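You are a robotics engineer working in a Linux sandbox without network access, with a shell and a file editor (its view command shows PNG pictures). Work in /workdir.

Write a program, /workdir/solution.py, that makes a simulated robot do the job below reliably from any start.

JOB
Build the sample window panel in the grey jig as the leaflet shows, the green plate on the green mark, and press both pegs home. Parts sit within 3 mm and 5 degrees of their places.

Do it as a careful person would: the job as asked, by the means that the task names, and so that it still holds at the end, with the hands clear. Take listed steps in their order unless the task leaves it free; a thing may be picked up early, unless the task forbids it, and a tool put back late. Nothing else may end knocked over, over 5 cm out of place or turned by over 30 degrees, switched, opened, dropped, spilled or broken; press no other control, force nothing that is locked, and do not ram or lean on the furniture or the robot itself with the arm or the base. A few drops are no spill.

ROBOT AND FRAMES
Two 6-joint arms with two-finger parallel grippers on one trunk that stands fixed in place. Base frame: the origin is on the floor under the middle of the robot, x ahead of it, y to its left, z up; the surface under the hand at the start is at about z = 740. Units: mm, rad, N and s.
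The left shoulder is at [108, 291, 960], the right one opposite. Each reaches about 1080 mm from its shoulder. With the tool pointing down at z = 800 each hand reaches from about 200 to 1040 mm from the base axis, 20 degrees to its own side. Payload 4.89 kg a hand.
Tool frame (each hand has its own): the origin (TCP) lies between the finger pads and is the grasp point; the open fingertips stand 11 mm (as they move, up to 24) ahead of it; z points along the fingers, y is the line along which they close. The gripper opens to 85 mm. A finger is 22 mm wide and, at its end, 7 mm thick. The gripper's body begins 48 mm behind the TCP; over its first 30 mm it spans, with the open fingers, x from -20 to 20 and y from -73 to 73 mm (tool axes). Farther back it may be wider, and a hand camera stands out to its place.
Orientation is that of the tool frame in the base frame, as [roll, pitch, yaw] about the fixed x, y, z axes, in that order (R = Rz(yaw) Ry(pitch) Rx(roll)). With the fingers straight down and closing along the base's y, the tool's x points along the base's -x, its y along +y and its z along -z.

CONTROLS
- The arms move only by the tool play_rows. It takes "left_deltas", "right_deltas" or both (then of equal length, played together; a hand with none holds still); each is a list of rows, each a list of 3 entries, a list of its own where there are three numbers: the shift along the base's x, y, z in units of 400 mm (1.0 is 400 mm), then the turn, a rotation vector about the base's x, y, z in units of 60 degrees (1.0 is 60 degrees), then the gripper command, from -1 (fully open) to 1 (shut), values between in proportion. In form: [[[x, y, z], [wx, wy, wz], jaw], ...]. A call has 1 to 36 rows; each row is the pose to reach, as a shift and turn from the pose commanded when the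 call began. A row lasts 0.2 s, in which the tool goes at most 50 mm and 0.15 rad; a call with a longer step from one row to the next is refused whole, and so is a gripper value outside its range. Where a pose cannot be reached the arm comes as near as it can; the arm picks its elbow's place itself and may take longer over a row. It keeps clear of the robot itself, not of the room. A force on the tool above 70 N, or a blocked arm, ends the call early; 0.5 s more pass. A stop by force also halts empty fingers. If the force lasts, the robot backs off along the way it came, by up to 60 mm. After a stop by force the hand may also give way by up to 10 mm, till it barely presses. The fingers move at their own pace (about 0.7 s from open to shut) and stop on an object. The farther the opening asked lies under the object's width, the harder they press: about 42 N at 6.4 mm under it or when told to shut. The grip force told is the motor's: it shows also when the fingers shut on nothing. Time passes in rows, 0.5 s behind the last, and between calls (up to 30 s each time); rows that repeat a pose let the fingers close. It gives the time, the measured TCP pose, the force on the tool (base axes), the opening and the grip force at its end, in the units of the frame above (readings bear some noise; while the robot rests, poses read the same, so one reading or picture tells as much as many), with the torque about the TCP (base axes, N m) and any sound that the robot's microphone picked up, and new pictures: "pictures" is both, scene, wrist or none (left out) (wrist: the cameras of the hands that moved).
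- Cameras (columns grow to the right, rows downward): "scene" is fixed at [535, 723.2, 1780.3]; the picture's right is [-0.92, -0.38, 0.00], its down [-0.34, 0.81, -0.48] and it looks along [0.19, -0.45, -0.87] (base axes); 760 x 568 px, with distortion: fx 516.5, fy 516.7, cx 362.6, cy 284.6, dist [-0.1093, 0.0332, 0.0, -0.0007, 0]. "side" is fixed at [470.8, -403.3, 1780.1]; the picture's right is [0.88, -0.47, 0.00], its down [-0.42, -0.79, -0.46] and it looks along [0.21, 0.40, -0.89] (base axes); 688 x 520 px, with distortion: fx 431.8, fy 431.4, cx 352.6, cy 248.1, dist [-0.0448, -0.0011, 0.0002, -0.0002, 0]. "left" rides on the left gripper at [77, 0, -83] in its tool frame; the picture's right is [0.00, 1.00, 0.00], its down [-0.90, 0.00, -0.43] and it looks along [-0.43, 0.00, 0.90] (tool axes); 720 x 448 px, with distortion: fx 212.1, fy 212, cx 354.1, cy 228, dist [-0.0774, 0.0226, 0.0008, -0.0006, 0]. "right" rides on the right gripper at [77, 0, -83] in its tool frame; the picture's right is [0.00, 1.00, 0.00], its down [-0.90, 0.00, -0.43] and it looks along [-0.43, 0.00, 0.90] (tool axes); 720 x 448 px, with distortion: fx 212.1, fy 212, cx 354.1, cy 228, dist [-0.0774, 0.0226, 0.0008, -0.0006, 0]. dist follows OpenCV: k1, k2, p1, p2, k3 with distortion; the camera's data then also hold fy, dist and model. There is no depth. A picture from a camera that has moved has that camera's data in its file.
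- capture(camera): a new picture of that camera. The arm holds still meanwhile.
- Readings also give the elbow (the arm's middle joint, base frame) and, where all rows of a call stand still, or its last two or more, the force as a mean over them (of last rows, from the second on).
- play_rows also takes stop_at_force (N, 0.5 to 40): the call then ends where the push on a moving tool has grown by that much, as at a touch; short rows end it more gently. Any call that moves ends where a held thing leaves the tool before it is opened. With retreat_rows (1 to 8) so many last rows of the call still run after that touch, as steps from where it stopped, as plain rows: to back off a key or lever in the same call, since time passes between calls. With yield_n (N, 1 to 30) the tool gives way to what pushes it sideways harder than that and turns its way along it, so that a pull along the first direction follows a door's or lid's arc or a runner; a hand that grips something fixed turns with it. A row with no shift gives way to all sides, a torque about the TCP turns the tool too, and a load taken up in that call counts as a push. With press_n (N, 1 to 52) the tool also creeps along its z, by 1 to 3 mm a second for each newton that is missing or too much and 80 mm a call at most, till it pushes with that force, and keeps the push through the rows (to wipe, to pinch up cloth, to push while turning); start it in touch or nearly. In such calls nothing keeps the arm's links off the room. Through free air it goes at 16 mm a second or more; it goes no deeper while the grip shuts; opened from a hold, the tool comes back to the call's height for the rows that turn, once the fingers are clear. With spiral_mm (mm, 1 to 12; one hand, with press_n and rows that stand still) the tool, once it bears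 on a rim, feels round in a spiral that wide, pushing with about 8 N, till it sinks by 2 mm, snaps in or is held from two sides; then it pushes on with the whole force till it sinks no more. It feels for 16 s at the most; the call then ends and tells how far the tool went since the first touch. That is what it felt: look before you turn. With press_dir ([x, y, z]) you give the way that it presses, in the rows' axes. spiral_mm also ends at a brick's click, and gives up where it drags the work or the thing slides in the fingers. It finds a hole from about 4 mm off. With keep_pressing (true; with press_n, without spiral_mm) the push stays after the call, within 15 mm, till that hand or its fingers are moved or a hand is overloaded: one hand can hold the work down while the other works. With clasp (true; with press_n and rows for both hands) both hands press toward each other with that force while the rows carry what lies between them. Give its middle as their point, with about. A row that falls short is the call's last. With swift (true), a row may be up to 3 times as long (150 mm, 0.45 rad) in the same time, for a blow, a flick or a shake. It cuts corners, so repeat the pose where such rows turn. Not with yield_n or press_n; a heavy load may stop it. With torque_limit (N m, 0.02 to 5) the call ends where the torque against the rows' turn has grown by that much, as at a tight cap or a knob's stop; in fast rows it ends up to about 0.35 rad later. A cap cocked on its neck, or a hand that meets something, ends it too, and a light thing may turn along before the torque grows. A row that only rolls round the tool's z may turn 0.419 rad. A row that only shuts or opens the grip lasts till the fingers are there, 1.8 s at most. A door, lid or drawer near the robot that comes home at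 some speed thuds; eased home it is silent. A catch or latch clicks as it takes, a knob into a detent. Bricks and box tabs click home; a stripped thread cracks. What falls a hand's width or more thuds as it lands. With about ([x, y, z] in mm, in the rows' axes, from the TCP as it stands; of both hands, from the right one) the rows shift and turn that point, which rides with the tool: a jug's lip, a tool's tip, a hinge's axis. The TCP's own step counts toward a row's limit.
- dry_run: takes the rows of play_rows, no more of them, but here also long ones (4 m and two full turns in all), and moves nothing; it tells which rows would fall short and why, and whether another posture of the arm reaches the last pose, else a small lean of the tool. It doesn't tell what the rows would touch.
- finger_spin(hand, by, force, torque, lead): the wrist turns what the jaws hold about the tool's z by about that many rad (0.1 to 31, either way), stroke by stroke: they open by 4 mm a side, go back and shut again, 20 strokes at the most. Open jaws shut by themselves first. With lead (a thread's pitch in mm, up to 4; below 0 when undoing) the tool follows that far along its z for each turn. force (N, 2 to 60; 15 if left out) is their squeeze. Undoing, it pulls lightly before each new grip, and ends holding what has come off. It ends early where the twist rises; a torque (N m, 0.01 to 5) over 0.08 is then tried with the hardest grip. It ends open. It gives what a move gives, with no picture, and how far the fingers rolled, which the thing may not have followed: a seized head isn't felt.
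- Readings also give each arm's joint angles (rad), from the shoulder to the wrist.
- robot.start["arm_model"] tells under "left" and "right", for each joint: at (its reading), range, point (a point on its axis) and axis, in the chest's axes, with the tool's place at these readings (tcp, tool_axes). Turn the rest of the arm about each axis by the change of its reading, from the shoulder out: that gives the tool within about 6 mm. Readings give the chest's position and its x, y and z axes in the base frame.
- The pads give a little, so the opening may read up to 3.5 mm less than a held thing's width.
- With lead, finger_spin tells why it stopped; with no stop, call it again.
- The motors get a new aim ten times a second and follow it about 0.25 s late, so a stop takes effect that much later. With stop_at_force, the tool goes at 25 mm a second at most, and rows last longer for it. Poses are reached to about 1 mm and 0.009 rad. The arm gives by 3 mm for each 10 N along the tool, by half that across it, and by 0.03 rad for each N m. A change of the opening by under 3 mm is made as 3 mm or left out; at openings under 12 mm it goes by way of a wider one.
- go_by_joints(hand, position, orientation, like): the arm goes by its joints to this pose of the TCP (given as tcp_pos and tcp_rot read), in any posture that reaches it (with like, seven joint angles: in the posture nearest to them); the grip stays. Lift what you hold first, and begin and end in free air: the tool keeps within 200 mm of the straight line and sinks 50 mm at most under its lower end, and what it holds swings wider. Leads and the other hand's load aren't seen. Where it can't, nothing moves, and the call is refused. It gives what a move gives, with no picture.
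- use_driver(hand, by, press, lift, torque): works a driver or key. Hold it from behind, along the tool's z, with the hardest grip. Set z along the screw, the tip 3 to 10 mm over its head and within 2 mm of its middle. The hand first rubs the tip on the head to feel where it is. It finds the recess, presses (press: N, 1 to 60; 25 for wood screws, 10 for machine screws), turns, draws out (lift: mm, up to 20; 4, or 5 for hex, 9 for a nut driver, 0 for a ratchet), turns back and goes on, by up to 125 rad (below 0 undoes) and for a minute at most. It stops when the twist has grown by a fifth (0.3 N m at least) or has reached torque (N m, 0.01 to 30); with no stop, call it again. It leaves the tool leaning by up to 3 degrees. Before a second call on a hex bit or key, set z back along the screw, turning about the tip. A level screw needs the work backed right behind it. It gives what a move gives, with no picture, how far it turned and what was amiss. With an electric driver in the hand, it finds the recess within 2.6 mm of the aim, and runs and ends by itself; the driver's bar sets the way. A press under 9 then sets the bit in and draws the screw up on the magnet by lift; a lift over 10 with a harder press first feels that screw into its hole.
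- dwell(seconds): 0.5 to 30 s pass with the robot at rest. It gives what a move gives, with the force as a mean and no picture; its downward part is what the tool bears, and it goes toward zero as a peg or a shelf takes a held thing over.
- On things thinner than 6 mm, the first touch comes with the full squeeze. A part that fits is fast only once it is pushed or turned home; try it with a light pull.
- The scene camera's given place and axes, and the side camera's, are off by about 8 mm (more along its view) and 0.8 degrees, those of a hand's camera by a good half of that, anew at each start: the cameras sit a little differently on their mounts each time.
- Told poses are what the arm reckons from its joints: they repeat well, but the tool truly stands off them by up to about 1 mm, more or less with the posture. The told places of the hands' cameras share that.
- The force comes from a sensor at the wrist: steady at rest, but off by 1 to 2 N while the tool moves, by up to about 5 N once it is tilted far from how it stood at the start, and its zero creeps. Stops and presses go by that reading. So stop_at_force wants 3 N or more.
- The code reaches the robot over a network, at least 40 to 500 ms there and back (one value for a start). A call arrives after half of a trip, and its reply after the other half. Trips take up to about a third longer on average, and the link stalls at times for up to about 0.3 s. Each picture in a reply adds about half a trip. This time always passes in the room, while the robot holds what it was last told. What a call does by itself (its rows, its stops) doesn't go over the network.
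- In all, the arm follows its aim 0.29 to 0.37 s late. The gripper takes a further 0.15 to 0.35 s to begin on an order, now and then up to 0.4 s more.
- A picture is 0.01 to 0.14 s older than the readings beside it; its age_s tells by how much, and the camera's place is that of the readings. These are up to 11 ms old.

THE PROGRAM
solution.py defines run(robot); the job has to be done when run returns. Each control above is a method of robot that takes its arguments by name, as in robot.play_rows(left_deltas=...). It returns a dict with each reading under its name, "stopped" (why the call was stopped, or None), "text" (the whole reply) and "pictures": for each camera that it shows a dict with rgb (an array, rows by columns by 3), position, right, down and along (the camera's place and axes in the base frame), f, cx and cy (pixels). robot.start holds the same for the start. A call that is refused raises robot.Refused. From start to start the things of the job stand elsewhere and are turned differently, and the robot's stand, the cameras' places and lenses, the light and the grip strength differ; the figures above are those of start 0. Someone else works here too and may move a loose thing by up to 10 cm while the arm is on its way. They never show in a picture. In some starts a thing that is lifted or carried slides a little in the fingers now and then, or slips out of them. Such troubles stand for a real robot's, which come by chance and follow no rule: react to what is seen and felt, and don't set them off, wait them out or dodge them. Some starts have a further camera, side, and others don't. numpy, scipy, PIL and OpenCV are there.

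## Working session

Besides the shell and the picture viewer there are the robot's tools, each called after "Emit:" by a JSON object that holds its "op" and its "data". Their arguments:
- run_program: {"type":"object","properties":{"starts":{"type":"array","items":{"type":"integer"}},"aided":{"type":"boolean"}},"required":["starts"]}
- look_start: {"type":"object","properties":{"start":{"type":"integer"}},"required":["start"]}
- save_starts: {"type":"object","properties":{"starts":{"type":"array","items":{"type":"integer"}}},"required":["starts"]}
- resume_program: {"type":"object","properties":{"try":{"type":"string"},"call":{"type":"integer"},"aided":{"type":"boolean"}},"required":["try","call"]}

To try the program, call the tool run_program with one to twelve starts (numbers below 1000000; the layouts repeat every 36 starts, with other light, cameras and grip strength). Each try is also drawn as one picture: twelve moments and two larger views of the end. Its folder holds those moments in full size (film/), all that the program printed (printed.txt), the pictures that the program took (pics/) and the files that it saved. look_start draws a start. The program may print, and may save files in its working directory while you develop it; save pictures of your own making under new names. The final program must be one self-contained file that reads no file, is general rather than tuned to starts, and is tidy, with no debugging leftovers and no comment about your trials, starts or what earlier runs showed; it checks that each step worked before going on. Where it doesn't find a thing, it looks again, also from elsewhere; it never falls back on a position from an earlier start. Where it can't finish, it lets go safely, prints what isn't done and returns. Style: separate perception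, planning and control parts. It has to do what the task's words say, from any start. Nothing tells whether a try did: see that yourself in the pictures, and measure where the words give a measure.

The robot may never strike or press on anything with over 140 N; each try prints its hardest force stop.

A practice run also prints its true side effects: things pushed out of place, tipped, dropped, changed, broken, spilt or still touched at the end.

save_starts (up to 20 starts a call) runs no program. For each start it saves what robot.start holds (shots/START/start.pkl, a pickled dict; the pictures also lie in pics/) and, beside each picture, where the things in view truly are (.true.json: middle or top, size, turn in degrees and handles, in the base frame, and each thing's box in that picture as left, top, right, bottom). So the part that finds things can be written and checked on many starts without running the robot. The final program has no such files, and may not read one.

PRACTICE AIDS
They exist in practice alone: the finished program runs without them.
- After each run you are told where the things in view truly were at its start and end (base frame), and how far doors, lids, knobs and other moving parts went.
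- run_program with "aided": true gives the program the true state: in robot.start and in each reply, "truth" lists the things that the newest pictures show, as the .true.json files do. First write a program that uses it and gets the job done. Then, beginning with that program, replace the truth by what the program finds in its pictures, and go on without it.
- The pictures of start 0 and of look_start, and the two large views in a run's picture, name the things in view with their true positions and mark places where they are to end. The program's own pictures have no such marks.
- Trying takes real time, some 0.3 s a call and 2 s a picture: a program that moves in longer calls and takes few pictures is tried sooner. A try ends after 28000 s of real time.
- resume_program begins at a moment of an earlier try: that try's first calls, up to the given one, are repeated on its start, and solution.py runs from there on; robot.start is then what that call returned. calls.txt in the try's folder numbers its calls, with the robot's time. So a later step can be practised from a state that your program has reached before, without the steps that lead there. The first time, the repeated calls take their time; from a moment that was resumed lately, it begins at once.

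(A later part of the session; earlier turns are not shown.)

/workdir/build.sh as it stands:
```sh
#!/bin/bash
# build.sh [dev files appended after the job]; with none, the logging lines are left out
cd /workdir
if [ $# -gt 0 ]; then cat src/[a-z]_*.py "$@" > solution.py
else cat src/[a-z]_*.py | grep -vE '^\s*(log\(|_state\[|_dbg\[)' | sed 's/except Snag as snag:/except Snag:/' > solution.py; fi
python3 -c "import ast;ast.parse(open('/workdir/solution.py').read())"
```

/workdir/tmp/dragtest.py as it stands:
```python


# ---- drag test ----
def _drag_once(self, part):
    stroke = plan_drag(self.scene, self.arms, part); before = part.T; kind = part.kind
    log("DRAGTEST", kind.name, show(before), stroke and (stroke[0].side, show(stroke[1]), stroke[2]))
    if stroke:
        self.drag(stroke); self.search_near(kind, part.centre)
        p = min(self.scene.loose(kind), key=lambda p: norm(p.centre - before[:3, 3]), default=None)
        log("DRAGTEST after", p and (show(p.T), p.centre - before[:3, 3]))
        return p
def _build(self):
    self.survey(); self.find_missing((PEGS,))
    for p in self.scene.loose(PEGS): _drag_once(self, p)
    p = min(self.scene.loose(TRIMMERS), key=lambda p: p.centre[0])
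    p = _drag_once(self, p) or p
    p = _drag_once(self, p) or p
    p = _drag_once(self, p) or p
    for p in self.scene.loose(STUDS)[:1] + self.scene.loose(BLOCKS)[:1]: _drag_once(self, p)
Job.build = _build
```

```bash
cd /workdir && cat src/g_planning.py
```

```text
def aimed_at(point, distance, yaw=0.0, pitch=0.0):
    """The tool pose from which the hand's camera sees a point that far away, in the free half of its picture."""
    return tool_pose(point, yaw, pitch) @ pose(-CAMERA_AT - Z * distance)


DETOURS = (0, 0), (30, 0), (30, 70), (30, -90), (90, 0), (90, 160), (90, -150), (170, 0), (170, 250)  # higher, nearer


def clearance(scene, points, radii=0.0, without=None, enough=30.0):
    """How far spheres stay from the table and from all on it, but for one part."""
    radii = np.broadcast_to(radii, len(points))
    least = min(enough, (points[:, 2] - radii).min() - scene.table_z)
    middle = points.mean(0)
    spread = (norm(points - middle, axis=1) + radii).max()
    for body in scene.obstacles:
        to_body = inv(body.T)
        if body is without or box_distance(body.shape.hull, apply(to_body, [middle]))[0] > spread + least:
            continue
        local = apply(to_body, points)
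        near = box_distance(body.shape.hull, local) - radii < least
        if near.any():
            least = min(least, (box_distance(body.shape.boxes, local[near]) - radii[near]).min())
    return least


def arm_clearance(scene, arm, tool, opening, without=None):
    """How far the hand and the wrist stay from everything but one part."""
    hand = clearance(scene, apply(tool, hand_bulk(round(opening))), without=without)
    return min(hand, clearance(scene, *arm.kinematics.wrist_spheres(tool), without) - 8)


def part_clearance(scene, part, T):
    return clearance(scene, apply(T, part.shape.bulk), without=part)


def within_reach(arm, tool, spare=10.0):
    """The pose itself, or the nearest one in line with the arm's base that it reaches."""
    inward = unit((arm.kinematics.base - tool[:3, 3]) * [1, 1, 0])
    for distance in sorted(np.arange(-150, 400, 5.0), key=abs):
        if arm.kinematics.solve(shifted(tool, inward * distance))[2] >= spare:
            return shifted(tool, inward * distance)
    return tool


def plan_route(scene, arm, start, goal, opening, held=None, hold=None):
    """Rows that take the hand, with what it holds, to a pose without touching anything; None if there are none."""
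    def room(tool):
        hand = arm_clearance(scene, arm, tool, opening, held)
        return min(hand, part_clearance(scene, held, tool @ hold)) if held else hand

    def waypoint(tool, z, pull):
        inward = unit((arm.kinematics.base - tool[:3, 3]) * [1, 1, 0])
        return within_reach(arm, shifted(tool, Z * (z - tool[2, 3]) + inward * pull))

    need = min(20.0, room(start) - 1, room(goal) - 1)
    top = max(start[2, 3], goal[2, 3])
    detours = [[]] + [[waypoint(start, top + lift, pull), waypoint(goal, top + lift, pull)] for lift, pull in DETOURS]
    for detour in detours:
        stops = [start] + detour + [goal]
        rows = [T for a, b in zip(stops, stops[1:]) if norm(difference(a, b)) > 1e-6 for T in arm.kinematics.line(a, b)]
        if all(arm.kinematics.solve(T)[2] > 0 for T in rows) and all(room(T) >= need for T in rows):
            return rows
    return None


def parking(arm):
    return tool_pose(np.array([420, 540, 1050]) * arm.kinematics.mirror)


Grasp = namedtuple("Grasp", "tool width opening face cost")  # in the part's frame; face: the side the hand comes from
Move = namedtuple("Move", "arm part grasp start goal cost final")
Stroke = namedtuple("Stroke", "arm tool way")
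LIFT = 85.0  # how far a part is raised to clear its neighbours
PEG_PROUD = 11.0  # how far a peg stands out of its hole till it is pressed
TOLERANCE = 3.0


def beam_grasps(kind, fetching):
    """Ways to hold a beam, or the board by a rail. Those for fetching it need not be fit for seating it."""
    sites, depths, pitches = [(s, 0, abs(s) / 14) for s in (0, -18, 18, -36, 36)], {28.0: 0, 16.0: 2.5}, (0, 8, 16, 24)
    if kind is SHEATHING:
        sites, depths, pitches = [(s, side * 80.75, abs(s) / 14) for s in (0, -25, 25) for side in (-1, 1)], {7.5: 0}, (0, 10)
    elif kind is BLOCKS and not fetching:
        sites, depths, pitches = sites[:3], {11.0: 0}, (0, 8)
    leans = [(sign * pitch, 0) for pitch in pitches + (34, 45) * fetching for sign in (1, -1)][1:]
    if fetching:
        leans += [(pitch, roll) for pitch in (0, -20, 20, -35, 35) for roll in (-8, 8, -15, 15, -22, 22)]
    for quarter in range(4 if fetching else 1):
        side = pose(rotation=expm(X * quarter * np.pi / 2))
        width, height = np.abs(kind.shape.size @ side[:3, 1:3])
        width = 38.5 if kind is SHEATHING else width
        for (x, y, site_cost), depth, (pitch, roll), yaw, gap in itertools.product(sites, depths, leans, (0, np.pi), (5, 3)):
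            tool = tool_pose((x, y, height / 2 - depth), yaw, rad(pitch), rad(roll)) @ pose((0, 0, -finger_tip(width)))
            opening = (width + 2 * gap) / np.cos(rad(roll)) + 1.5 * depth * np.sin(rad(abs(roll)))
            cost = site_cost + depths[depth] + abs(pitch) / 6 + abs(roll) / 2.5 + (gap < 5)
            if opening < 85:
                yield Grasp(side @ tool, width, opening, side[:3, 2], cost)


def peg_grasps(fetching):
    """Ways to hold a lying peg. To seat it: by its head, so leaning that the camera will look down on it.

    To fetch it, it may also be held from the other side, by its shank, or end to end.
    """
    head, thickness = apply(PEG_LYING, X * (PEG_HEAD / 2 - 1 - PEG.end)), PEG.size[1]
    ways = [(head, 0, thickness, lean, 0, abs(lean - 42) / 5) for lean in (42, 48, 35)]
    if fetching:
        sites = [(head, 0, thickness, 0)] + [(apply(PEG_LYING, X * x), 0, 2 * PEG_SHANK_RADIUS, x / 2) for x in (7, 13)]
        sites += [((0, y, head[2]), 90, PEG.size[0], 2 + abs(y) / 3) for y in (0, -5, 5)]
        leans = itertools.product((0, -12, 12, -24, 24, -35, 35, -45, 45, -52, 52), (0, -9, 9), (0, -16, 16))
        ways = [(site, yaw + skew, width, lean, roll, cost + abs(lean) / 12 + abs(roll) / 3 + abs(skew) / 4)
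                for (lean, roll, skew), (site, yaw, width, cost) in itertools.product(leans, sites) if not (yaw and roll)]
    for (site, yaw, width, lean, roll, cost), back, gap in itertools.product(ways, range(1 + fetching), (7, 4.5)):
        pitch, aside = rad(lean) * (-1) ** back, np.clip(lean / 10, -4, 4) * (-1) ** back
        low = (11 - abs(aside)) * abs(np.sin(pitch)) + (width / 2 + gap + 8) * abs(np.sin(rad(roll))) * np.cos(pitch)
        ahead = (site[2] - 2 - low) / np.cos(pitch)
        tool = tool_pose(site, rad(yaw) + back * np.pi, pitch, rad(roll)) @ pose((-aside, 0, ahead - finger_tip(width)))
        yield Grasp(inv(PEG_LYING) @ tool, width, width + 2 * gap, None, cost + 0.1 * back + (gap < 7))


@functools.lru_cache(maxsize=None)
def grasps_of(kind, fetching):
    return sorted(peg_grasps(fetching) if kind is PEGS else beam_grasps(kind, fetching), key=lambda grasp: grasp.cost)


def way_out(T, grasp):
    """The direction in which the open hand leaves a part at T."""
    return Z if grasp.face is None else T[:3, :3] @ grasp.face


def hold_of(grasp, tool=None):
    """The part's pose in the tool frame once the pads have squared it up; tool is where they truly shut on it."""
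    held = inv(grasp.tool if tool is None else tool)
    across = grasp.tool[:3, 1] if grasp.face is None else np.rint(grasp.tool[:3, 1] * 0.75)
    site = apply(held @ grasp.tool, Z * finger_tip(grasp.width))
    return nudged(pose(site), np.r_[0, -site[1], 0, turn_between(held[:3, :3] @ across, Y)]) @ pose(-site) @ held


def can_work_at(scene, arm, part, tool, opening, out=Z):
    """Whether the hand can come to a pose against the direction out, open that wide, and rise from it again."""
    poses = [shifted(tool, offset) for offset in (0, out * 25, out * LIFT, Z * LIFT)]
    return (all(arm.kinematics.reaches(T, 6) for T in poses)
            and all(arm_clearance(scene, arm, T, opening, part) > (0.3 if part.kind is PEGS else 1.2) for T in poses))


def release_height(part):
    """How far above its seat a part is let go. The fingers do not fit into a bay, nor under a peg's head."""
    return {BLOCKS: 16.0, PEGS: PEG_PROUD + 2}.get(part.kind, 0.0)


def can_release(scene, arm, part, grasp, goal, hold, final):
    tool = shifted(goal, Z * release_height(part) * final) @ inv(hold)
    return can_work_at(scene, arm, part, tool, grasp.width + 8, way_out(goal, grasp))


def can_come_to(scene, arm, grasp, T):
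    """Whether the open hand has a way between its parking place and a part at T."""
    hover = shifted(T @ grasp.tool, way_out(T, grasp) * LIFT)
    return plan_route(scene, arm, parking(arm), hover, grasp.opening) is not None


def can_carry(scene, move):
    arm, part, grasp = move[:3]
    hold = hold_of(grasp)
    ends = [shifted(tool, Z * LIFT) for tool in (move.start @ grasp.tool, move.goal @ inv(hold))]
    return (can_release(scene, arm, part, grasp, move.goal, hold, move.final)
            and plan_route(scene, arm, *ends, grasp.width, part, hold) is not None and can_come_to(scene, arm, grasp, move.goal))


def plan_direct(scene, arms, part, start, goals, final):
    """The best single move of a part from start to one of the goal poses, or None."""
    if min(part_clearance(scene, part, shifted(start, Z * rise)) for rise in (15, 35, 60)) < -4:
        return None
    for grasp in grasps_of(part.kind, not final):
        pick = start @ grasp.tool
        if pick[2, 2] > -0.55 or all(goal[2, :3] @ grasp.tool[:3, 2] > -0.5 for goal in goals):
            continue
        if any(norm(difference(pick, failed) * [1, 1, 1, 60, 60, 60]) < 16 for failed in scene.failed_picks):
            continue
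        able = [arm for arm in arms if arm.kinematics.reaches(pick)]
        if not able or box_distance(part.shape.boxes, apply(grasp.tool, hand_bulk(round(grasp.opening)))).min() < 1:
            continue
        hold, out = hold_of(grasp), way_out(start, grasp)
        able = [arm for arm in able if can_work_at(scene, arm, part, pick, grasp.opening, out)]
        options = []
        for arm, goal in itertools.product(able, goals):
            place = goal @ inv(hold)
            if place[2, 2] < -0.5 and arm.kinematics.reaches(place):
                turn = abs(arm.kinematics.solve(pick)[1] - arm.kinematics.solve(place)[1])
                options.append((turn + norm(place[:3, 3] - arm.kinematics.base) / 300, arm, goal))
        if options and part_clearance(scene, part, shifted(pick @ hold, Z * LIFT)) > 3:
            able = [arm for arm in {option[1] for option in options} if can_come_to(scene, arm, grasp, start)]
            for _, arm, goal in sorted(options, key=lambda option: option[0]):
                move = Move(arm, part, grasp, start, goal, grasp.cost, final)
                if arm in able and can_carry(scene, move):
                    return move
    return None


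# How a beam may rest on the table, by the number of quarter turns in the hand that bring it upright from there.
RESTS = [[np.zeros(3)], [Y * np.pi / 2, -Y * np.pi / 2], [X * np.pi / 2, -X * np.pi / 2, X * np.pi]]


def staging_places(scene, part, turns=0):
    """Free places on the table in front of the jig, where both arms reach a part."""
    yaws = (90, -90, 60, -60, 120, -120) + (0, 180, 30, -30, 150, -150) * (turns == 1 or part.kind is PEGS)
    for y, yaw, rest in itertools.product((0, 120, -120, 240, -240), yaws, RESTS[turns]):
        foot = scene.jig.T @ flat_pose(-235, y, -JIG_THICKNESS, rad(yaw))
        height = np.abs(expm(rest)[2]) @ part.shape.size / 2
        T = foot @ pose(Z * height, expm(rest)) if turns else lying(part.shape, foot)
        around = apply(T, part.shape.bulk) * [1, 1, 0] + Z * (scene.table_z + 30)
        if clearance(scene, around, without=part) > 25:
            yield T


def rests_of(part):
    return range(1 if part.kind is PEGS else len(RESTS))


def plan_aside(scene, arms, part):
    """A move that only takes a part out of the way, or None."""
    for turns in rests_of(part):
        move = plan_direct(scene, arms, part, part.T, list(staging_places(scene, part, turns)), False)
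        if move:
            return move
    return None


def plan_move(scene, arms, part, goals, start=None, most_turns=2):
    """The next move of a part toward one of its goals: straight there, or first to a better place or way up."""
    start = part.T if start is None else start
    best = None
    if part.kind is SHEATHING or is_level(part.shape, start):
        best = plan_direct(scene, arms, part, start, goals, True)
    if part.kind is SHEATHING or (best and best.cost < 5):
        return best
    for turns in range(1 if best or part.kind is PEGS else most_turns + 1):
        places = list(itertools.islice(staging_places(scene, part, turns), 26)) if most_turns >= 0 else []
        for _ in range(8):
            fetch = plan_direct(scene, arms, part, start, places, False) if places else None
            if not fetch:
                break
            onward = plan_move(scene, arms, part, goals, fetch.goal, turns - 1)
            if onward and (turns or onward.cost < 5):
                cost = fetch.cost + onward.cost + 4
                return best if best and best.cost <= cost else fetch._replace(cost=cost)
            places = [place for place in places if place is not fetch.goal]
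    return best


def plan_drag(scene, arms, part):
    """A stroke of the shut fingers that slides a part to where it has most room, or None.

    A beam is drawn along by its top. A peg would roll away under that, so it is pushed from behind.
    """
    def gap(shift):
        points = apply(shifted(part.T, shift + Z * 3), part.shape.bulk)
        return min(box_distance(body.shape.boxes, apply(inv(body.T), points)).min() for body in obstacles)

    def worth(shift):
        return min(gap(shift), 30) - min(norm(part.centre + shift - arm.kinematics.base) for arm in arms) / 10

    underside = apply(part.T, part.shape.bulk)[:, 2].min()
    obstacles = [body for body in scene.obstacles
                 if body is not part and apply(body.T, body.shape.bulk)[:, 2].max() > underside + 5]
    column = part.centre + Z * np.arange(0, 200, 0.5)[:, None]
    top = column[np.argmax(box_distance(part.shape.boxes, apply(inv(part.T), column)) > 0)]
    shifts = [shift for shift in circle(22, 12) + circle(45, 12) if min(gap(shift / 2), gap(shift)) > min(gap(0), 5) - 2]
    for shift in sorted(shifts, key=worth, reverse=True)[:14]:
        start, way = top, shift
        if part.kind is PEGS:
            start, way = part.centre - Z * 8 - 36 * unit(shift), shift + 18 * unit(shift)
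        for pitch, turn, arm in itertools.product(rad([0, 20, 35, 50]), rad([0, 90, -90, 40, -40]), arms):
            tool = tool_pose(start, arm.kinematics.heading_to(start) + turn, pitch) @ pose(-Z * finger_tip(0))
            tool = shifted(tool, Z * 11 * np.sin(pitch))
            if all(can_work_at(scene, arm, part, shifted(tool, way * share + Z * 3), 0) for share in (0, 0.5, 1)):
                return Stroke(arm, tool, way)
    return None


def seats_of(scene, kind):
    """The poses in which a next part of this kind belongs, from the measured parts that take it."""
    def spanning(a, b):
        """The pose midway between two points, its x axis from the first to the second."""
        return flat_pose(*(a + b)[:2] / 2, kind.shape.size[2] / 2, np.arctan2(*(b - a)[1::-1]))

    def notch(part, distance, axis, side):
        """The middle of the floor of that notch of a seated part which lies on the given side."""
        floors = [(end * distance, TIMBER_WIDTH / 2 - NOTCH_DEPTH, 0) for end in (-1, 1)]
        return max(apply(inv(scene.jig.T) @ part.T, floors), key=lambda point: point[axis] * side)

    def in_order(parts, axis):
        return sorted(parts, key=lambda part: (inv(scene.jig.T) @ part.T)[axis, 3])

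    if kind in (SOLE, HEAD):
        seats = [flat_pose(0, 0, 0, np.pi * (kind is SOLE)) @ pose((0, -PLATE_AT, TIMBER_HEIGHT / 2))]
    elif kind is STUDS:
        plates = in_order(scene.seated(SOLE, HEAD), 1)
        seats = [spanning(*[notch(plate, STUD_AT, 0, side) for plate in plates][::side]) for side in (1, -1)]
    elif kind is TRIMMERS:
        studs = in_order(scene.seated(STUDS), 0)
        seats = [spanning(*[notch(stud, TRIMMER_AT, 1, side) for stud in studs]) for side in (1, -1)]
    elif kind is BLOCKS:
        frame = [(inv(scene.jig.T) @ part.T)[:3, 3] for part in scene.seated(SOLE, HEAD, TRIMMERS)]
        x = np.mean([(inv(scene.jig.T) @ stud.T)[0, 3] for stud in scene.seated(STUDS)])
        seats = [flat_pose(x, np.mean([p[1] for p in frame if p[1] * side > 0]), kind.shape.size[2] / 2) for side in (1, -1)]
    elif kind is PEGS:
        holes = apply(inv(scene.jig.T) @ scene.seated(SHEATHING)[0].T, [(s * PLATE_AT, 0, 0) for s in (-1, 1)])
        home = pose(Z * (PANEL_HEIGHT + (PEG_HEAD - PEG_SHANK) / 2), expm(Y * np.pi / 2))
        seats = [flat_pose(*hole[:2], 0, yaw) @ home for hole in holes for yaw in rad(np.arange(0, 360, 30))]
    else:
        holes = [(inv(scene.jig.T) @ plate.T)[:3, 3] for plate in scene.seated(SOLE, HEAD)]
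        seats = [shifted(spanning(*holes), Z * TIMBER_HEIGHT)]
    seats = [scene.jig.T @ seat for seat in seats]
    seats = [seat for seat in seats if all(norm(seat[:3, 3] - part.centre) > 30 for part in scene.seated(kind))]
    return seats if kind.shape in (PLATE, STUD, PEG) else seats + [seat @ HALF_TURN for seat in seats]


def ends_of(shape, T):
    """Two points toward the ends of a beam's top, or a peg's head and tip."""
    x, _, z = shape.size / 2
    return apply(T, [(-x, 0, 0), (x, 0, 0)] if shape is PEG else [(25 - x, 0, z), (x - 25, 0, z)])


def off_seat(part, seat):
    """How far the two ends of a part lie from where they belong."""
    return ends_of(part.shape, part.T) - ends_of(part.shape, seat)


def seat_taken(scene, part, partly):
    """The free seat in which a part lies, or None. With partly, it may be cocked in there and not right down."""
    depth = {PLATE: POCKET_DEPTH, PEG: PEG_SHANK - 3, BOARD: 0}.get(part.shape, TIMBER_HEIGHT)
    leeway = [7, 7, depth - 4] if partly and depth else TOLERANCE
    return next((seat for seat in seats_of(scene, part.kind) if (np.abs(off_seat(part, seat)) < leeway).all()), None)


def board_shift(scene, shift):
    """As much of a shift as one hole of the board can make. A first peg leaves it little play lengthwise."""
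    axes = scene.seated(SHEATHING)[0].T[:3, :3]
    return axes @ (shift @ axes * [0.3 if scene.seated(PEGS) else 1, 1, 0])


def board_misfit(scene, hole):
    """How far the board has to be drawn to bring one of its holes over the plate's."""
    return board_shift(scene, min((plate.centre - hole for plate in scene.seated(SOLE, HEAD)), key=norm))


def dab_pattern(spread):
    """Level offsets at which to feel for a hole, from the middle outward."""
    return [np.zeros(3)] + circle(spread / 2, 6) + circle(spread, 12)


class Entry:
    """Poses of a part that is cocked over a close seat, so that the bottom corner toward a given point leads."""

    def __init__(self, part, seat, toward):
        self.seat, self.length = seat, part.shape.size[0]
        self.rim = POCKET_DEPTH if part.shape is PLATE else TIMBER_HEIGHT
        self.signs = np.where(apply(inv(seat), toward)[:2] < 0, -1, 1)
        self.corner = part.shape.size / 2 * [*self.signs, -1]
        self.outward = (seat[:3, :2] * self.signs).T

    def pose(self, along, across, depth, rise=0.0, roll=0.0):
        """The corner lies that far outward of its place and under the rim; the other end is raised by rise."""
        turn = expm([-self.signs[1] * roll, self.signs[0] * rise / self.length, 0])
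        return self.seat @ pose(self.corner + [*self.signs * [along, across], self.rim - depth], turn) @ pose(-self.corner)


def straight(start, end, count=3, rest=3):
    """Poses in even steps from start to end, and some more in which the arm comes to rest."""
    return [nudged(start, difference(end, start) * min(i / count, 1)) for i in range(1, count + rest + 1)]


def rocking(start, end, length, sway=1.7, stride=1.3):
    """Poses that walk a part down a close fit from start to end.

    An end that rubs on its wall catches there. So the part is leaned against each end wall in turn,
    and only its free end is lowered.
    """
    step = difference(end, start)
    strokes = int(np.ceil(max(norm(step[:3]) / stride, 2)))
    rows, tilt = [start], 0.0
    for i in range(strokes):
        side = (-1) ** i
        rows += straight(rows[-1], nudged(start, step * i / strokes) @ on_foot(side * sway, tilt), 2, 0)
        tilt = -side * stride / length
        rows += straight(rows[-1], nudged(start, step * (i + 1) / strokes) @ on_foot(side * sway, tilt), 1, 1)
    return rows[1:] + straight(rows[-1], end, 2, 2)


def on_foot(shift, tilt):
    """A lengthwise shift of a part's underside, and a tilt about it."""
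    return pose((shift, 0, -TIMBER_HEIGHT / 2), expm(Y * tilt)) @ pose(Z * TIMBER_HEIGHT / 2)
```

```bash
cd /workdir && cat src/m_control.py src/a_geometry.py tmp/devlog.py tmp/sum.sh
```

```text
# ======================================================================================
# Control: one arm with its gripper and camera
# ======================================================================================

COMPLIANCE = np.array([0.15, 0.15, 0.3])  # mm for each N, in the tool's axes


class Trouble(Exception):
    """A step did not work out."""


class Dropped(Trouble):
    """A part has left the fingers."""


class Link:
    """The robot and its newest readings."""

    def __init__(self, robot):
        self.robot, self.readings = robot, dict(robot.start)

    def call(self, name, **arguments):
        try:
            reply = getattr(self.robot, name)(**arguments)
        except self.robot.Refused as refusal:
            raise Trouble(f"{name} was refused: {refusal}") from refusal
        self.readings.update(reply)
        return reply


class Arm:
    """Rows count from the commanded pose, which is not told: aim keeps track of it."""

    def __init__(self, link, side):
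        self.link, self.side = link, side
        self.kinematics = Kinematics(link.readings["arm_model"][side], np.array(link.readings["chest position"]))
        self.mount = Mount()
        self.jaw = 1 - 2 * min(self.opening, 85.0) / 85
        self.aim, self.landings = self.tool, 1
        self.free_force = self.force
        self.held, self.hold = None, None  # the part in the fingers, and its pose in the tool frame
        self.watch = None

    def reading(self, name):
        return self.link.readings[f"{self.side}_{name}"]

    @property
    def told_tool(self):
        return pose(self.reading("tcp_pos"), Rotation.from_euler("xyz", self.reading("tcp_rot")).as_matrix())

    @property
    def tool(self):
        return self.mount.arm_error @ self.told_tool

    @property
    def pads(self):
        return self.tool @ pose(Z * 9)

    def take(self, part, hold):
        self.held, self.hold, part.T = part, hold, self.tool @ hold

    def set_error(self, error):
        """Takes on how the poses that this arm tells are off."""
        self.aim = error @ inv(self.mount.arm_error) @ self.aim
        self.mount.arm_error = error

    @property
    def opening(self):
        return float(self.reading("grip_width"))

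    @property
    def force(self):
        return np.array(self.reading("contact_force"))

    @property
    def push(self):
        """The force that has come up since the last move through free air."""
        return self.force - self.free_force

    def play(self, poses, **options):
        """Plays tool poses as rows. Tells why the robot stopped early, if it did."""
        stopped = None
        while poses and not stopped:
            turns = [norm(difference(T, self.aim)[3:]) for T in poses[:36]]
            count = next((i + 1 for i, turn in enumerate(turns) if turn > 2.8), len(turns))
            steps = [difference(T, self.aim) for T in poses[:count]]
            rows = [[(s[:3] / 400).tolist(), (s[3:] / rad(60)).tolist(), float(self.jaw)] for s in steps]
            stopped = self.link.call("play_rows", **{f"{self.side}_deltas": rows}, **options)["stopped"]
            self.aim, poses = poses[count - 1], poses[count:]
        axes = self.tool[:3, :3]
        unloaded = shifted(self.tool, -axes @ (COMPLIANCE * (self.push @ axes)))
        if stopped or "press_n" in options or norm(difference(unloaded, self.aim)[:3]) > 4:
            self.aim, self.landings = unloaded, 1
        if self.held:
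            self.held.T = self.tool @ self.hold
            if self.opening < 6 or "left the tool" in (stopped or ""):
                lost, self.held = self.held, None
                raise Dropped(f"the {lost.kind.name} has slipped out of the fingers")
        return stopped

    def follow(self, poses):
        """Plays rows through free air. Each landing there tells a little more of the commanded pose."""
        stopped = self.play(poses)
        if stopped:
            raise Trouble(f"the {self.side} arm was stopped: {stopped}")
        self.free_force = self.force
        self.landings = min(self.landings + 1, 8)
        self.aim = nudged(self.aim, difference(self.tool, self.aim) / self.landings)

    def move(self, goal, shift=45.0):
        self.follow(self.kinematics.line(self.aim, goal, shift))

    def feel(self, goal, force, step=5.0):
        """Goes toward a pose till the push grows by force. Tells whether it met something."""
        return bool(self.play(self.kinematics.line(self.aim, goal, step, ease=False), stop_at_force=force))

    def ask_opening(self, width):
        """Sets the opening that the next rows carry."""
        self.jaw = float(np.clip(1 - 2 * width / 85, -1, 1))

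    def set_opening(self, width):
        self.ask_opening(width)
        self.play([self.aim])

    def look(self):
        picture = self.link.call("capture", camera=self.side)["pictures"][self.side]
        fingers_hide = self.held is None or self.held.shape in (BOARD, PEG)
        return View(picture, self.mount, self.told_tool, gripper_boxes(self.opening)[:None if fingers_hide else 2])


"""Builds the sample window panel in its jig: plates, studs, trimmers, insulation, board and pegs.

Parts of this file: geometry and models, perception, planning, control, and the job itself.
Lengths are in mm, angles in rad, poses are 4 x 4 matrices in the base frame unless said otherwise.
"""
import contextlib
import copy
import functools
import itertools
from collections import namedtuple

import cv2
import numpy as np
from scipy.spatial.transform import Rotation

# ======================================================================================
# Geometry
# ======================================================================================

X, Y, Z = np.eye(3)
DOWN = np.diag([-1.0, 1.0, -1.0])  # the tool pointing down, its camera toward the robot
rad = np.radians
norm = np.linalg.norm


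def expm(vector):
    return Rotation.from_rotvec(vector).as_matrix()


def logm(matrix):
    return Rotation.from_matrix(matrix[:3, :3]).as_rotvec()


def pose(position=(0, 0, 0), rotation=np.eye(3)):
    """One pose, or a stack of them from stacks of positions or rotations."""
    count = np.broadcast_shapes(np.shape(position)[:-1], np.shape(rotation)[:-2])
    out = np.tile(np.eye(4), (*count, 1, 1))
    out[..., :3, :3], out[..., :3, 3] = rotation, position
    return out


def flat_pose(x, y, z, yaw=0.0):
    return pose((x, y, z), expm(Z * yaw))


HALF_TURN, END_OVER_END = flat_pose(0, 0, 0, np.pi), pose(rotation=expm(Y * np.pi))


def inv(T):
    return pose(-T[:3, 3] @ T[:3, :3], T[:3, :3].T)


def apply(T, points):
    return np.asarray(points, float) @ T[:3, :3].T + T[:3, 3]


def shifted(T, offset):
    return pose(T[:3, 3] + offset, T[:3, :3])


def nudged(T, step):
    """T shifted by step[:3] and turned about its own origin by the rotation vector step[3:]."""
    return pose(T[:3, 3] + step[:3], expm(step[3:]) @ T[:3, :3])


def difference(T, reference):
    """The step that nudges reference onto T."""
    return np.r_[T[:3, 3] - reference[:3, 3], logm(T[:3, :3] @ reference[:3, :3].T)]


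def yaw_of(T):
    return np.arctan2(T[1, 0], T[0, 0])


def wrap(angle):
    return (angle + np.pi) % (2 * np.pi) - np.pi


def unit(vector):
    return vector / np.maximum(norm(vector, axis=-1, keepdims=True), 1e-9)


def turn_between(a, b):
    """The shortest rotation vector that takes direction a to direction b."""
    axis = np.cross(a, b)
    return unit(axis) * np.arctan2(norm(axis), a @ b)


def grid(*ticks):
    """All combinations of the ticks, one in a row."""
    return np.stack(np.meshgrid(*ticks), -1).reshape(-1, len(ticks))


def circle(radius, count):
    """Level offsets, evenly round a circle."""
    return [radius * np.array([np.cos(a), np.sin(a), 0]) for a in np.linspace(0, 2 * np.pi, count, endpoint=False)]


def box(x, y, z):
    """An axis-aligned box from three (low, high) ranges, as its two extreme corners."""
    return np.sort(np.array([x, y, z], float), axis=1).T


def box_distance(boxes, points):
    """Signed distance of each point to the nearest of the boxes."""
    gaps = np.maximum(boxes[:, None, 0] - points, points - boxes[:, None, 1])
    return (norm(np.maximum(gaps, 0), axis=2) + np.minimum(gaps.max(2), 0)).min(0)


def surface_points(boxes, spacing):
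    """Points on the faces of the boxes, at most spacing apart."""
    clouds = []
    for low, high in boxes:
        points = grid(*[np.linspace(a, b, int(np.ceil((b - a) / spacing)) + 1) for a, b in zip(low, high)])
        clouds.append(points[((points == low) | (points == high)).any(1)])
    return np.concatenate(clouds)


def sight_blocked(boxes, eye, points):
    """Which of the points are hidden from the eye by one of the boxes."""
    rays = points - eye
    scale = 1 / np.where(np.abs(rays) < 1e-9, 1e-9, rays)
    hidden = np.zeros(len(points), bool)
    for low, high in boxes:
        a, b = (low - eye) * scale, (high - eye) * scale
        enter, leave = np.minimum(a, b).max(1), np.maximum(a, b).min(1)
        hidden |= (enter < leave) & (enter < 1) & (leave > 0)
    return hidden




# ---- development only ----
import time as _time, pickle as _pickle
np.set_printoptions(precision=1, suppress=True, linewidth=170)
_state = {"calls": 0, "job": None}
def log(*a):
    with open("log.txt", "a") as f: print("[%d]" % _state["calls"], *a, file=f)
def show(T): return np.r_[T[:3, 3], np.degrees(Rotation.from_matrix(T[:3, :3]).as_euler('xyz'))].round(2).tolist()
def tool_error(arm, tool=None):
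    if arm.held is None: return "off %s" % difference(arm.tool, tool)[:3]
    if tool is None: tool = _state["seat"] @ inv(arm.hold)
    if arm.held.shape is PEG: return "off %s" % difference(arm.tool, tool)[:3]
    d = difference(arm.tool @ arm.hold, tool @ arm.hold); R = (tool @ arm.hold)[:3, :3]
    return "off(part axes) %s mrad %s" % (d[:3] @ R, d[3:] @ R * 1000)
def gdesc(m):
    G = m.grasp.tool; z = G[:3, 2]; y = G[:3, 1]; tip = G[:3, 3] + z * finger_tip(m.grasp.width)
    return '%s%s c%.1f (s%.0f p%.0f r%.0f d%.0f)' % (m.arm.side[0].upper(), '' if m.final else '*', m.grasp.cost, tip[0], np.degrees(np.arcsin(z[0])), np.degrees(np.arcsin(y[2])), m.part.shape.size[2] / 2 - tip[2])
_call = Link.call
def _logged_call(self, name, **k):
    _state["calls"] += 1
    r = _call(self, name, **k)
    if r.get("stopped") and "stop_at_force" not in k: log("STOP", r["stopped"])
    return r
Link.call = _logged_call
_fit = fit_pose
def fit_pose(body, views, *a, **k):
    T0 = body.T; s = _fit(body, views, *a, **k); _state.setdefault("shares", []).append(round(s, 2)); return s
def _wrap(name):
    f = getattr(Scene, name)
    if isinstance(Scene.__dict__[name], staticmethod): f0 = f; f = lambda self, *a, **k: f0(*a, **k)
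    def g(self, *a, **k):
        body = a[0] if isinstance(a[0], Body) else self.jig
        T0 = body.T; _state["shares"] = []; r = f(self, *a, **k); d = difference(body.T, T0); R = T0[:3, :3]
        if name != "refit" or len(a) < 3: log("   ", name, getattr(getattr(body, "kind", None), "name", ""), r, _state["shares"], d[:3] @ R, d[3:] @ R * 1000)
        return r
    setattr(Scene, name, g)
for _n in ("refit", "refit_seated"): _wrap(_n)
_follow = HoldWatch.follow
def _logged_follow(self, *a):
    r = _follow(self, *a); f = lambda v: (v * [1, 1, 1, 1e3, 1e3, 1e3])[[0, 1, 2, 4]]; m = _state["merit"]
    log("      watch", m[0][0], max(m[0]), f(m[1]), f(m[2]), "NONE" if r is None else "CHANGED" if abs(slip_between(r, a[1], a[2])[4]) > 1e-5 else ""); return r
HoldWatch.follow = _logged_follow
_survey = Job.survey
def _logged_survey(self):
    _survey(self)
    log("right error", show(inv(self.scene.jig.T) @ self.right.mount.arm_error @ self.scene.jig.T), "mounts", show(self.left.mount.T), show(self.right.mount.T))
    log("jig", show(self.scene.jig.T), [(p.kind.name[:4], np.rint(p.centre[:2]).tolist(), round(np.degrees(yaw_of(p.T)))) for p in self.scene.parts])
Job.survey = _logged_survey
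_look = Arm.look
def _logged_look(self):
    v = _look(self); job = _state["job"]
    if job is not None and job.scene is not None:
        _state.setdefault("looks", []).append(dict(call=_state["calls"], side=self.side, told=v.told, mount=(self.mount.T, self.mount.arm_error, self.mount.balance), opening=self.opening, jig=job.scene.jig.T, parts=[(p.kind.name, p.T, p.seated, p is self.held) for p in job.scene.parts]))
        _pickle.dump(_state["looks"], open("looks.pkl", "wb"))
    return v
Arm.look = _logged_look
_init = Skills.__init__
def _logged_init(self, robot):
    _init(self, robot); _state["job"] = self
Skills.__init__ = _logged_init

_run = run
def run(robot):
    import traceback
    try: _run(robot)
    except Exception as e: log(traceback.format_exc()); print("CRASH", repr(e)[:80])
_dbg = []
def flat(T): return expm(Z * yaw_of(T))
#!/bin/bash
# sum.sh RUN START... : short summary of logs
r=$1; shift
for s in "$@"; do echo "== $s"; grep -E "\] move|TROUBLE|SNAG|STOP|CHANGED|NONE|Error|peg height|fallen|found|HARNESS" /workdir/runs/${r}_start$s/log.txt | grep -vE "refit board|move .* [LR] c0.0|has been dropped" | sed 's/off(part axes)//; s/  */ /g; s/time_s.*//; s/\(\.[0-9]\)[0-9]/\1/g; s/,//g' | cut -c1-125; done
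```

```bash
cd /workdir && ./build.sh tmp/devlog.py tmp/dragtest.py && python3 tmp/lint.py; cat tmp/cfg.py tmp/drops.py
```

```text
undefined {}
unknown attrs {'arm': 1897, 'goal': 1903, 'final': 2170, 'face': 1387, 'width': 1412, 'grasp': 1862, 'cost': 2421, 'SIDEWAYS': 594, 'GRAIN_STEPS': 604, 'start': 1424, '_replace': 2188}
unused []
long lines 13 lines 2492

_SEED = 2
_CHANCE = {"sole": 0.15, "head": 0.15, "stud": 0.2, "trim": 0.25, "insu": 0.2, "boar": 0.3, "peg": 0.45}


# ---- drop harness ----
_DROP = dict(rng=None, when=None, count={}, chance=_CHANCE)
_pick = Skills.pick
def _harness_pick(self, move):
    if _DROP["rng"] is None: _DROP["rng"] = np.random.default_rng(int(np.asarray(self.link.robot.start["pictures"]["scene"]["rgb"]).sum()) + _SEED)
    rng, kind = _DROP["rng"], move.part.kind
    key = (kind.name, len(self.scene.seated(kind))); _DROP["when"] = None
    if key not in _DROP["count"]:
        _DROP["count"][key] = 1
        if rng.random() < _DROP["chance"].get(kind.name[:4], 0): _DROP["when"] = int(rng.choice([0, 1, 2], p=[0.2, 0.65, 0.15]))
    _DROP["calls"] = 0
    _pick(self, move)
Skills.pick = _harness_pick
_arm_follow = Arm.follow
def _harness_follow(self, poses):
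    if self.held and _DROP["when"] is not None:
        _DROP["calls"] += 1
        if _DROP["calls"] > _DROP["when"]:
            _DROP["when"] = None; k = int(_DROP["rng"].integers(1 if len(poses) > 1 else 0, len(poses)))
            if k > 30: self.play(poses[:k - 6]); poses = poses[k - 6:]; k = 6
            poses = (poses + [poses[-1]] * 3)[:k + 3]; jaw = float(np.clip(1 - 2 * (self.opening + 9) / 85, -1, 1))
            rows = [[(s[:3] / 400).tolist(), (s[3:] / rad(60)).tolist(), 1.0 if i < k else jaw] for i, s in enumerate(difference(T, self.aim) for T in poses)]
            self.link.call("play_rows", **{f"{self.side}_deltas": rows}); self.aim = self.tool
            lost, self.held = self.held, None; lost.T = self.tool @ self.hold; self.jaw = jaw
            log("HARNESS DROP", _DROP["calls"], k, show(lost.T))
            raise Dropped(f"the {lost.kind.name} has been dropped")
    _arm_follow(self, poses)
Arm.follow = _harness_follow
```

Emit:
{"op": "run_program", "data": {"starts": [9,19]}}

```text
start 9: the program ran to its end; ended at 414 s after 166 calls; force stops 0; side effects: none; picture: runs/031_start9/film.png
truly, at the start (base frame, mm): sole plate middle [1027.0, 392.0, 771.0], turned 119.0 degrees; head plate middle [607.0, 332.0, 771.0], turned -179.0 degrees; wall stud middle [666.0, 194.0, 771.0], turned -175.0 degrees; window trimmer middle [890.0, 72.0, 771.0], turned -78.0 degrees; insulation block middle [816.0, -629.0, 770.0], turned -100.0 degrees; wall stud middle [663.0, 274.0, 771.0], turned 0.0 degrees; window trimmer middle [865.0, -159.0, 771.0], turned -88.0 degrees; insulation block middle [658.0, -551.0, 770.0], turned -113.0 degrees; sheathing board middle [725.0, -370.0, 776.0], turned 0.0 degrees; oak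 peg middle [893.0, 269.0, 749.0], turned 17.0 degrees; oak peg middle [821.0, 360.0, 749.0], turned 110.0 degrees
truly, at the end (base frame, mm): sole plate middle [1027.0, 392.0, 771.0], turned 119.0 degrees; head plate middle [607.0, 332.0, 771.0], turned -179.0 degrees; wall stud middle [666.0, 194.0, 771.0], turned -175.0 degrees; window trimmer middle [890.0, 72.0, 771.0], turned -78.0 degrees; insulation block middle [816.0, -629.0, 770.0], turned -100.0 degrees; wall stud middle [647.0, 264.0, 771.0], turned 0.0 degrees; window trimmer middle [875.0, -143.0, 771.0], turned -88.0 degrees; insulation block middle [613.0, -551.0, 770.0], turned -113.0 degrees; sheathing board middle [725.0, -370.0, 776.0], turned 0.0 degrees; oak peg middle [869.0, 261.0, 749.0], turned -133.0 degrees; oak peg middle [813.0, 319.0, 749.0], turned -93.0 degrees
Not in place: 1 x sole plate, 1 x head plate, 2 x stud, 2 x trimmer, 2 x insulation block, 1 x board, 2 x peg

start 19: the program ran to its end; ended at 443 s after 165 calls; force stops 0; side effects: none; picture: runs/031_start19/film.png
truly, at the start (base frame, mm): sole plate middle [551.0, 554.0, 771.0], turned 176.0 degrees; head plate middle [571.0, 685.0, 771.0], turned 146.0 degrees; wall stud middle [903.0, 504.0, 771.0], turned 88.0 degrees; window trimmer middle [879.0, 211.0, 771.0], turned -95.0 degrees; insulation block middle [430.0, -327.0, 770.0], turned 53.0 degrees; wall stud middle [700.0, 468.0, 771.0], turned 170.0 degrees; window trimmer middle [904.0, 37.0, 771.0], turned -95.0 degrees; insulation block middle [894.0, -326.0, 770.0], turned 86.0 degrees; sheathing board middle [725.0, -170.0, 776.0], turned 0.0 degrees; oak peg middle [1044.0, 444.0, 749.0], turned 101.0 degrees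; oak peg middle [879.0, 713.0, 749.0], turned 125.0 degrees
truly, at the end (base frame, mm): sole plate middle [551.0, 554.0, 771.0], turned 176.0 degrees; head plate middle [571.0, 685.0, 771.0], turned 146.0 degrees; wall stud middle [903.0, 504.0, 771.0], turned 88.0 degrees; window trimmer middle [881.0, 226.0, 771.0], turned -94.0 degrees; insulation block middle [430.0, -327.0, 770.0], turned 53.0 degrees; wall stud middle [670.0, 453.0, 771.0], turned 170.0 degrees; window trimmer middle [904.0, 37.0, 771.0], turned -95.0 degrees; insulation block middle [855.0, -348.0, 770.0], turned 86.0 degrees; sheathing board middle [725.0, -170.0, 776.0], turned 0.0 degrees; oak peg middle [1074.0, 426.0, 749.0], turned 102.0 degrees; oak peg middle [822.0, 690.0, 749.0], turned 124.0 degrees
Not in place: 1 x sole plate, 1 x head plate, 2 x stud, 2 x trimmer, 2 x insulation block, 1 x board, 2 x peg
```

```bash
cd /workdir && for s in 9 19; do echo == $s; grep -E "DRAGTEST|dragged|STOP|TROUBLE|Error" runs/031_start$s/log.txt | cut -c1-230; done
```

```text
== 9
[43] DRAGTEST peg [893.64, 268.75, 748.37, 0.0, 10.0, -30.56] ('left', [929.64, 268.75, 764.61, 180.0, 0.0, 170.13], array([-40.,   0.,   0.]))
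[47]    dragged [-40.   0.   0.] off [ 2.1  0.1 -1.5] [4.2 0.5 6. ]
[60] DRAGTEST after ([869.15, 261.06, 748.37, 0.0, 10.0, -60.07], array([-24.5,  -7.7,   0. ]))
[60] DRAGTEST peg [820.83, 360.99, 748.37, 0.0, 10.0, 58.41] ('left', [820.83, 396.99, 764.61, -180.0, 0.0, -91.73], array([ -0., -63.,   0.]))
[64]    dragged [ -0. -63.   0.] off [ 0.5  2.  -1.6] [-0.3  5.2  7.8]
[77] DRAGTEST after ([813.16, 316.93, 748.37, 0.0, 10.0, 1.59], array([ -7.7, -44.1,   0. ]))
[77] DRAGTEST trimmer [865.11, -158.24, 770.97, 0.0, 0.0, 92.04] ('right', [865.11, -158.24, 827.21, -180.0, 0.0, -161.99], array([11. , 19.1,  0. ]))
[82]    dragged [11.  19.1  0. ] off [-0.1 -1.6 -1.1] [-2.3 -2.5  6.3]
[95] DRAGTEST after ([874.74, -141.91, 770.97, 0.0, 0.0, 91.97], array([ 9.6, 16.3,  0. ]))
[95] DRAGTEST trimmer [874.74, -141.91, 770.97, 0.0, 0.0, 91.97] ('right', [874.74, -141.91, 827.21, -180.0, 0.0, -161.15], array([ -0., -22.,   0.]))
[99]    dragged [ -0. -22.   0.] off [ 0.5  2.2 -1. ] [-0.9  3.8  7.5]
[112] DRAGTEST after ([874.74, -163.02, 770.97, 0.0, 0.0, 91.84], array([  0. , -21.1,   0. ]))
[112] DRAGTEST trimmer [874.74, -163.02, 770.97, 0.0, 0.0, 91.84] ('right', [874.74, -163.02, 827.21, -180.0, 0.0, -162.49], array([ 0., 22.,  0.]))
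[116]    dragged [ 0. 22.  0.] off [ 0.5 -1.  -0.9] [ 0.1 -2.5  6.4]
[129] DRAGTEST after ([875.37, -142.68, 770.97, 0.0, 0.0, 91.84], array([ 0.6, 20.3,  0. ]))
[129] DRAGTEST stud [663.07, 274.76, 770.97, 0.0, 0.0, 0.3] ('left', [663.07, 274.76, 827.21, 180.0, 0.0, 166.46], array([-19.1, -11. ,   0. ]))
[134]    dragged [-19.1 -11.    0. ] off [ 1.1  0.1 -1.2] [3.6 2.  6.4]
[147] DRAGTEST after ([661.6, 265.37, 770.97, 0.0, 0.0, 0.18], array([-1.5, -9.4,  0. ]))
[147] DRAGTEST insulation block [657.64, -549.95, 769.97, 0.0, 0.0, 156.75] ('right', [657.64, -549.95, 825.21, 180.0, 0.0, 167.73], array([-45.,   0.,   0.]))
[152]    dragged [-45.   0.   0.] off [ 1.   0.1 -0.8] [2.9 0.  8.9]
[165] DRAGTEST after ([612.29, -550.17, 769.97, 0.0, 0.0, 156.83], array([-45.4,  -0.2,   0. ]))
== 19
[43] DRAGTEST peg [1043.68, 445.15, 746.94, 0.0, 10.0, 151.3] ('left', [1004.22, 462.77, 765.48, -180.0, 20.0, -177.4], array([ 34.6, -20. ,   0. ]))
[47]    dragged [ 34.6 -20.    0. ] off [-1.3  0.6 -1. ] [-5.   1.4  8.4]
[60] DRAGTEST after ([877.43, 713.83, 746.94, 0.0, 10.0, -161.39], array([-166.3,  268.7,    0. ]))
[60] DRAGTEST peg [877.43, 713.83, 746.94, 0.0, 10.0, -161.39] ('left', [908.61, 731.83, 763.18, -180.0, 0.0, -159.82], array([-54.6, -31.5,   0. ]))
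[64]    dragged [-54.6 -31.5   0. ] off [ 1.4  0.7 -0.9] [2.1 3.  6.7]
[77] DRAGTEST after ([821.46, 690.35, 746.94, 0.0, 10.0, -159.38], array([-56. , -23.5,   0. ]))
[77] DRAGTEST trimmer [878.92, 211.79, 769.54, 0.0, 0.0, 85.42] ('left', [878.92, 211.79, 825.78, 180.0, 0.0, 165.74], array([ 0., 22.,  0.]))
[82]    dragged [ 0. 22.  0.] off [-0.4 -1.5 -0.4] [-0.6 -4.2  5.4]
[95] DRAGTEST after ([869.96, 286.25, 769.54, 0.0, 0.0, 85.77], array([-9. , 74.5,  0. ]))
[95] DRAGTEST trimmer [869.96, 286.25, 769.54, 0.0, 0.0, 85.77] ('left', [869.96, 286.25, 825.78, 180.0, 0.0, 170.63], array([ -0., -45.,   0.]))
[99]    dragged [ -0. -45.   0.] off [ 0.5  1.2 -0.2] [0.4 4.5 6. ]
[112] DRAGTEST after ([870.44, 244.16, 769.54, 0.0, 0.0, 85.79], array([  0.5, -42.1,   0. ]))
[112] DRAGTEST trimmer [870.44, 244.16, 769.54, 0.0, 0.0, 85.79] ('left', [870.44, 244.16, 825.78, 180.0, 0.0, 167.77], array([ 11. , -19.1,   0. ]))
[116]    dragged [ 11.  -19.1   0. ] off [-0.4  0.5 -0.5] [-1.9  3.3  7.3]
[129] DRAGTEST after ([880.44, 226.27, 769.54, 0.0, 0.0, 86.01], array([ 10. , -17.9,   0. ]))
[129] DRAGTEST stud [699.6, 468.82, 769.54, 0.0, 0.0, 170.35] ('left', [699.6, 468.82, 825.78, -180.0, 0.0, -175.63], array([-39. , -22.5,   0. ]))
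[133]    dragged [-39.  -22.5   0. ] off [1.5 0.2 0.2] [3.7 1.6 6.8]
[146] DRAGTEST after ([670.01, 452.96, 769.54, 0.0, 0.0, 170.5], array([-29.6, -15.9,   0. ]))
[146] DRAGTEST insulation block [895.13, -325.2, 768.54, 0.0, 0.0, 176.32] ('right', [895.13, -325.2, 823.78, -180.0, 0.0, -173.52], array([-39. , -22.5,   0. ]))
[151]    dragged [-39.  -22.5   0. ] off [ 2.1  1.5 -1.2] [3.1 0.6 6.7]
[164] DRAGTEST after ([855.81, -347.34, 768.54, 0.0, 0.0, 176.24], array([-39.3, -22.1,   0. ]))
```

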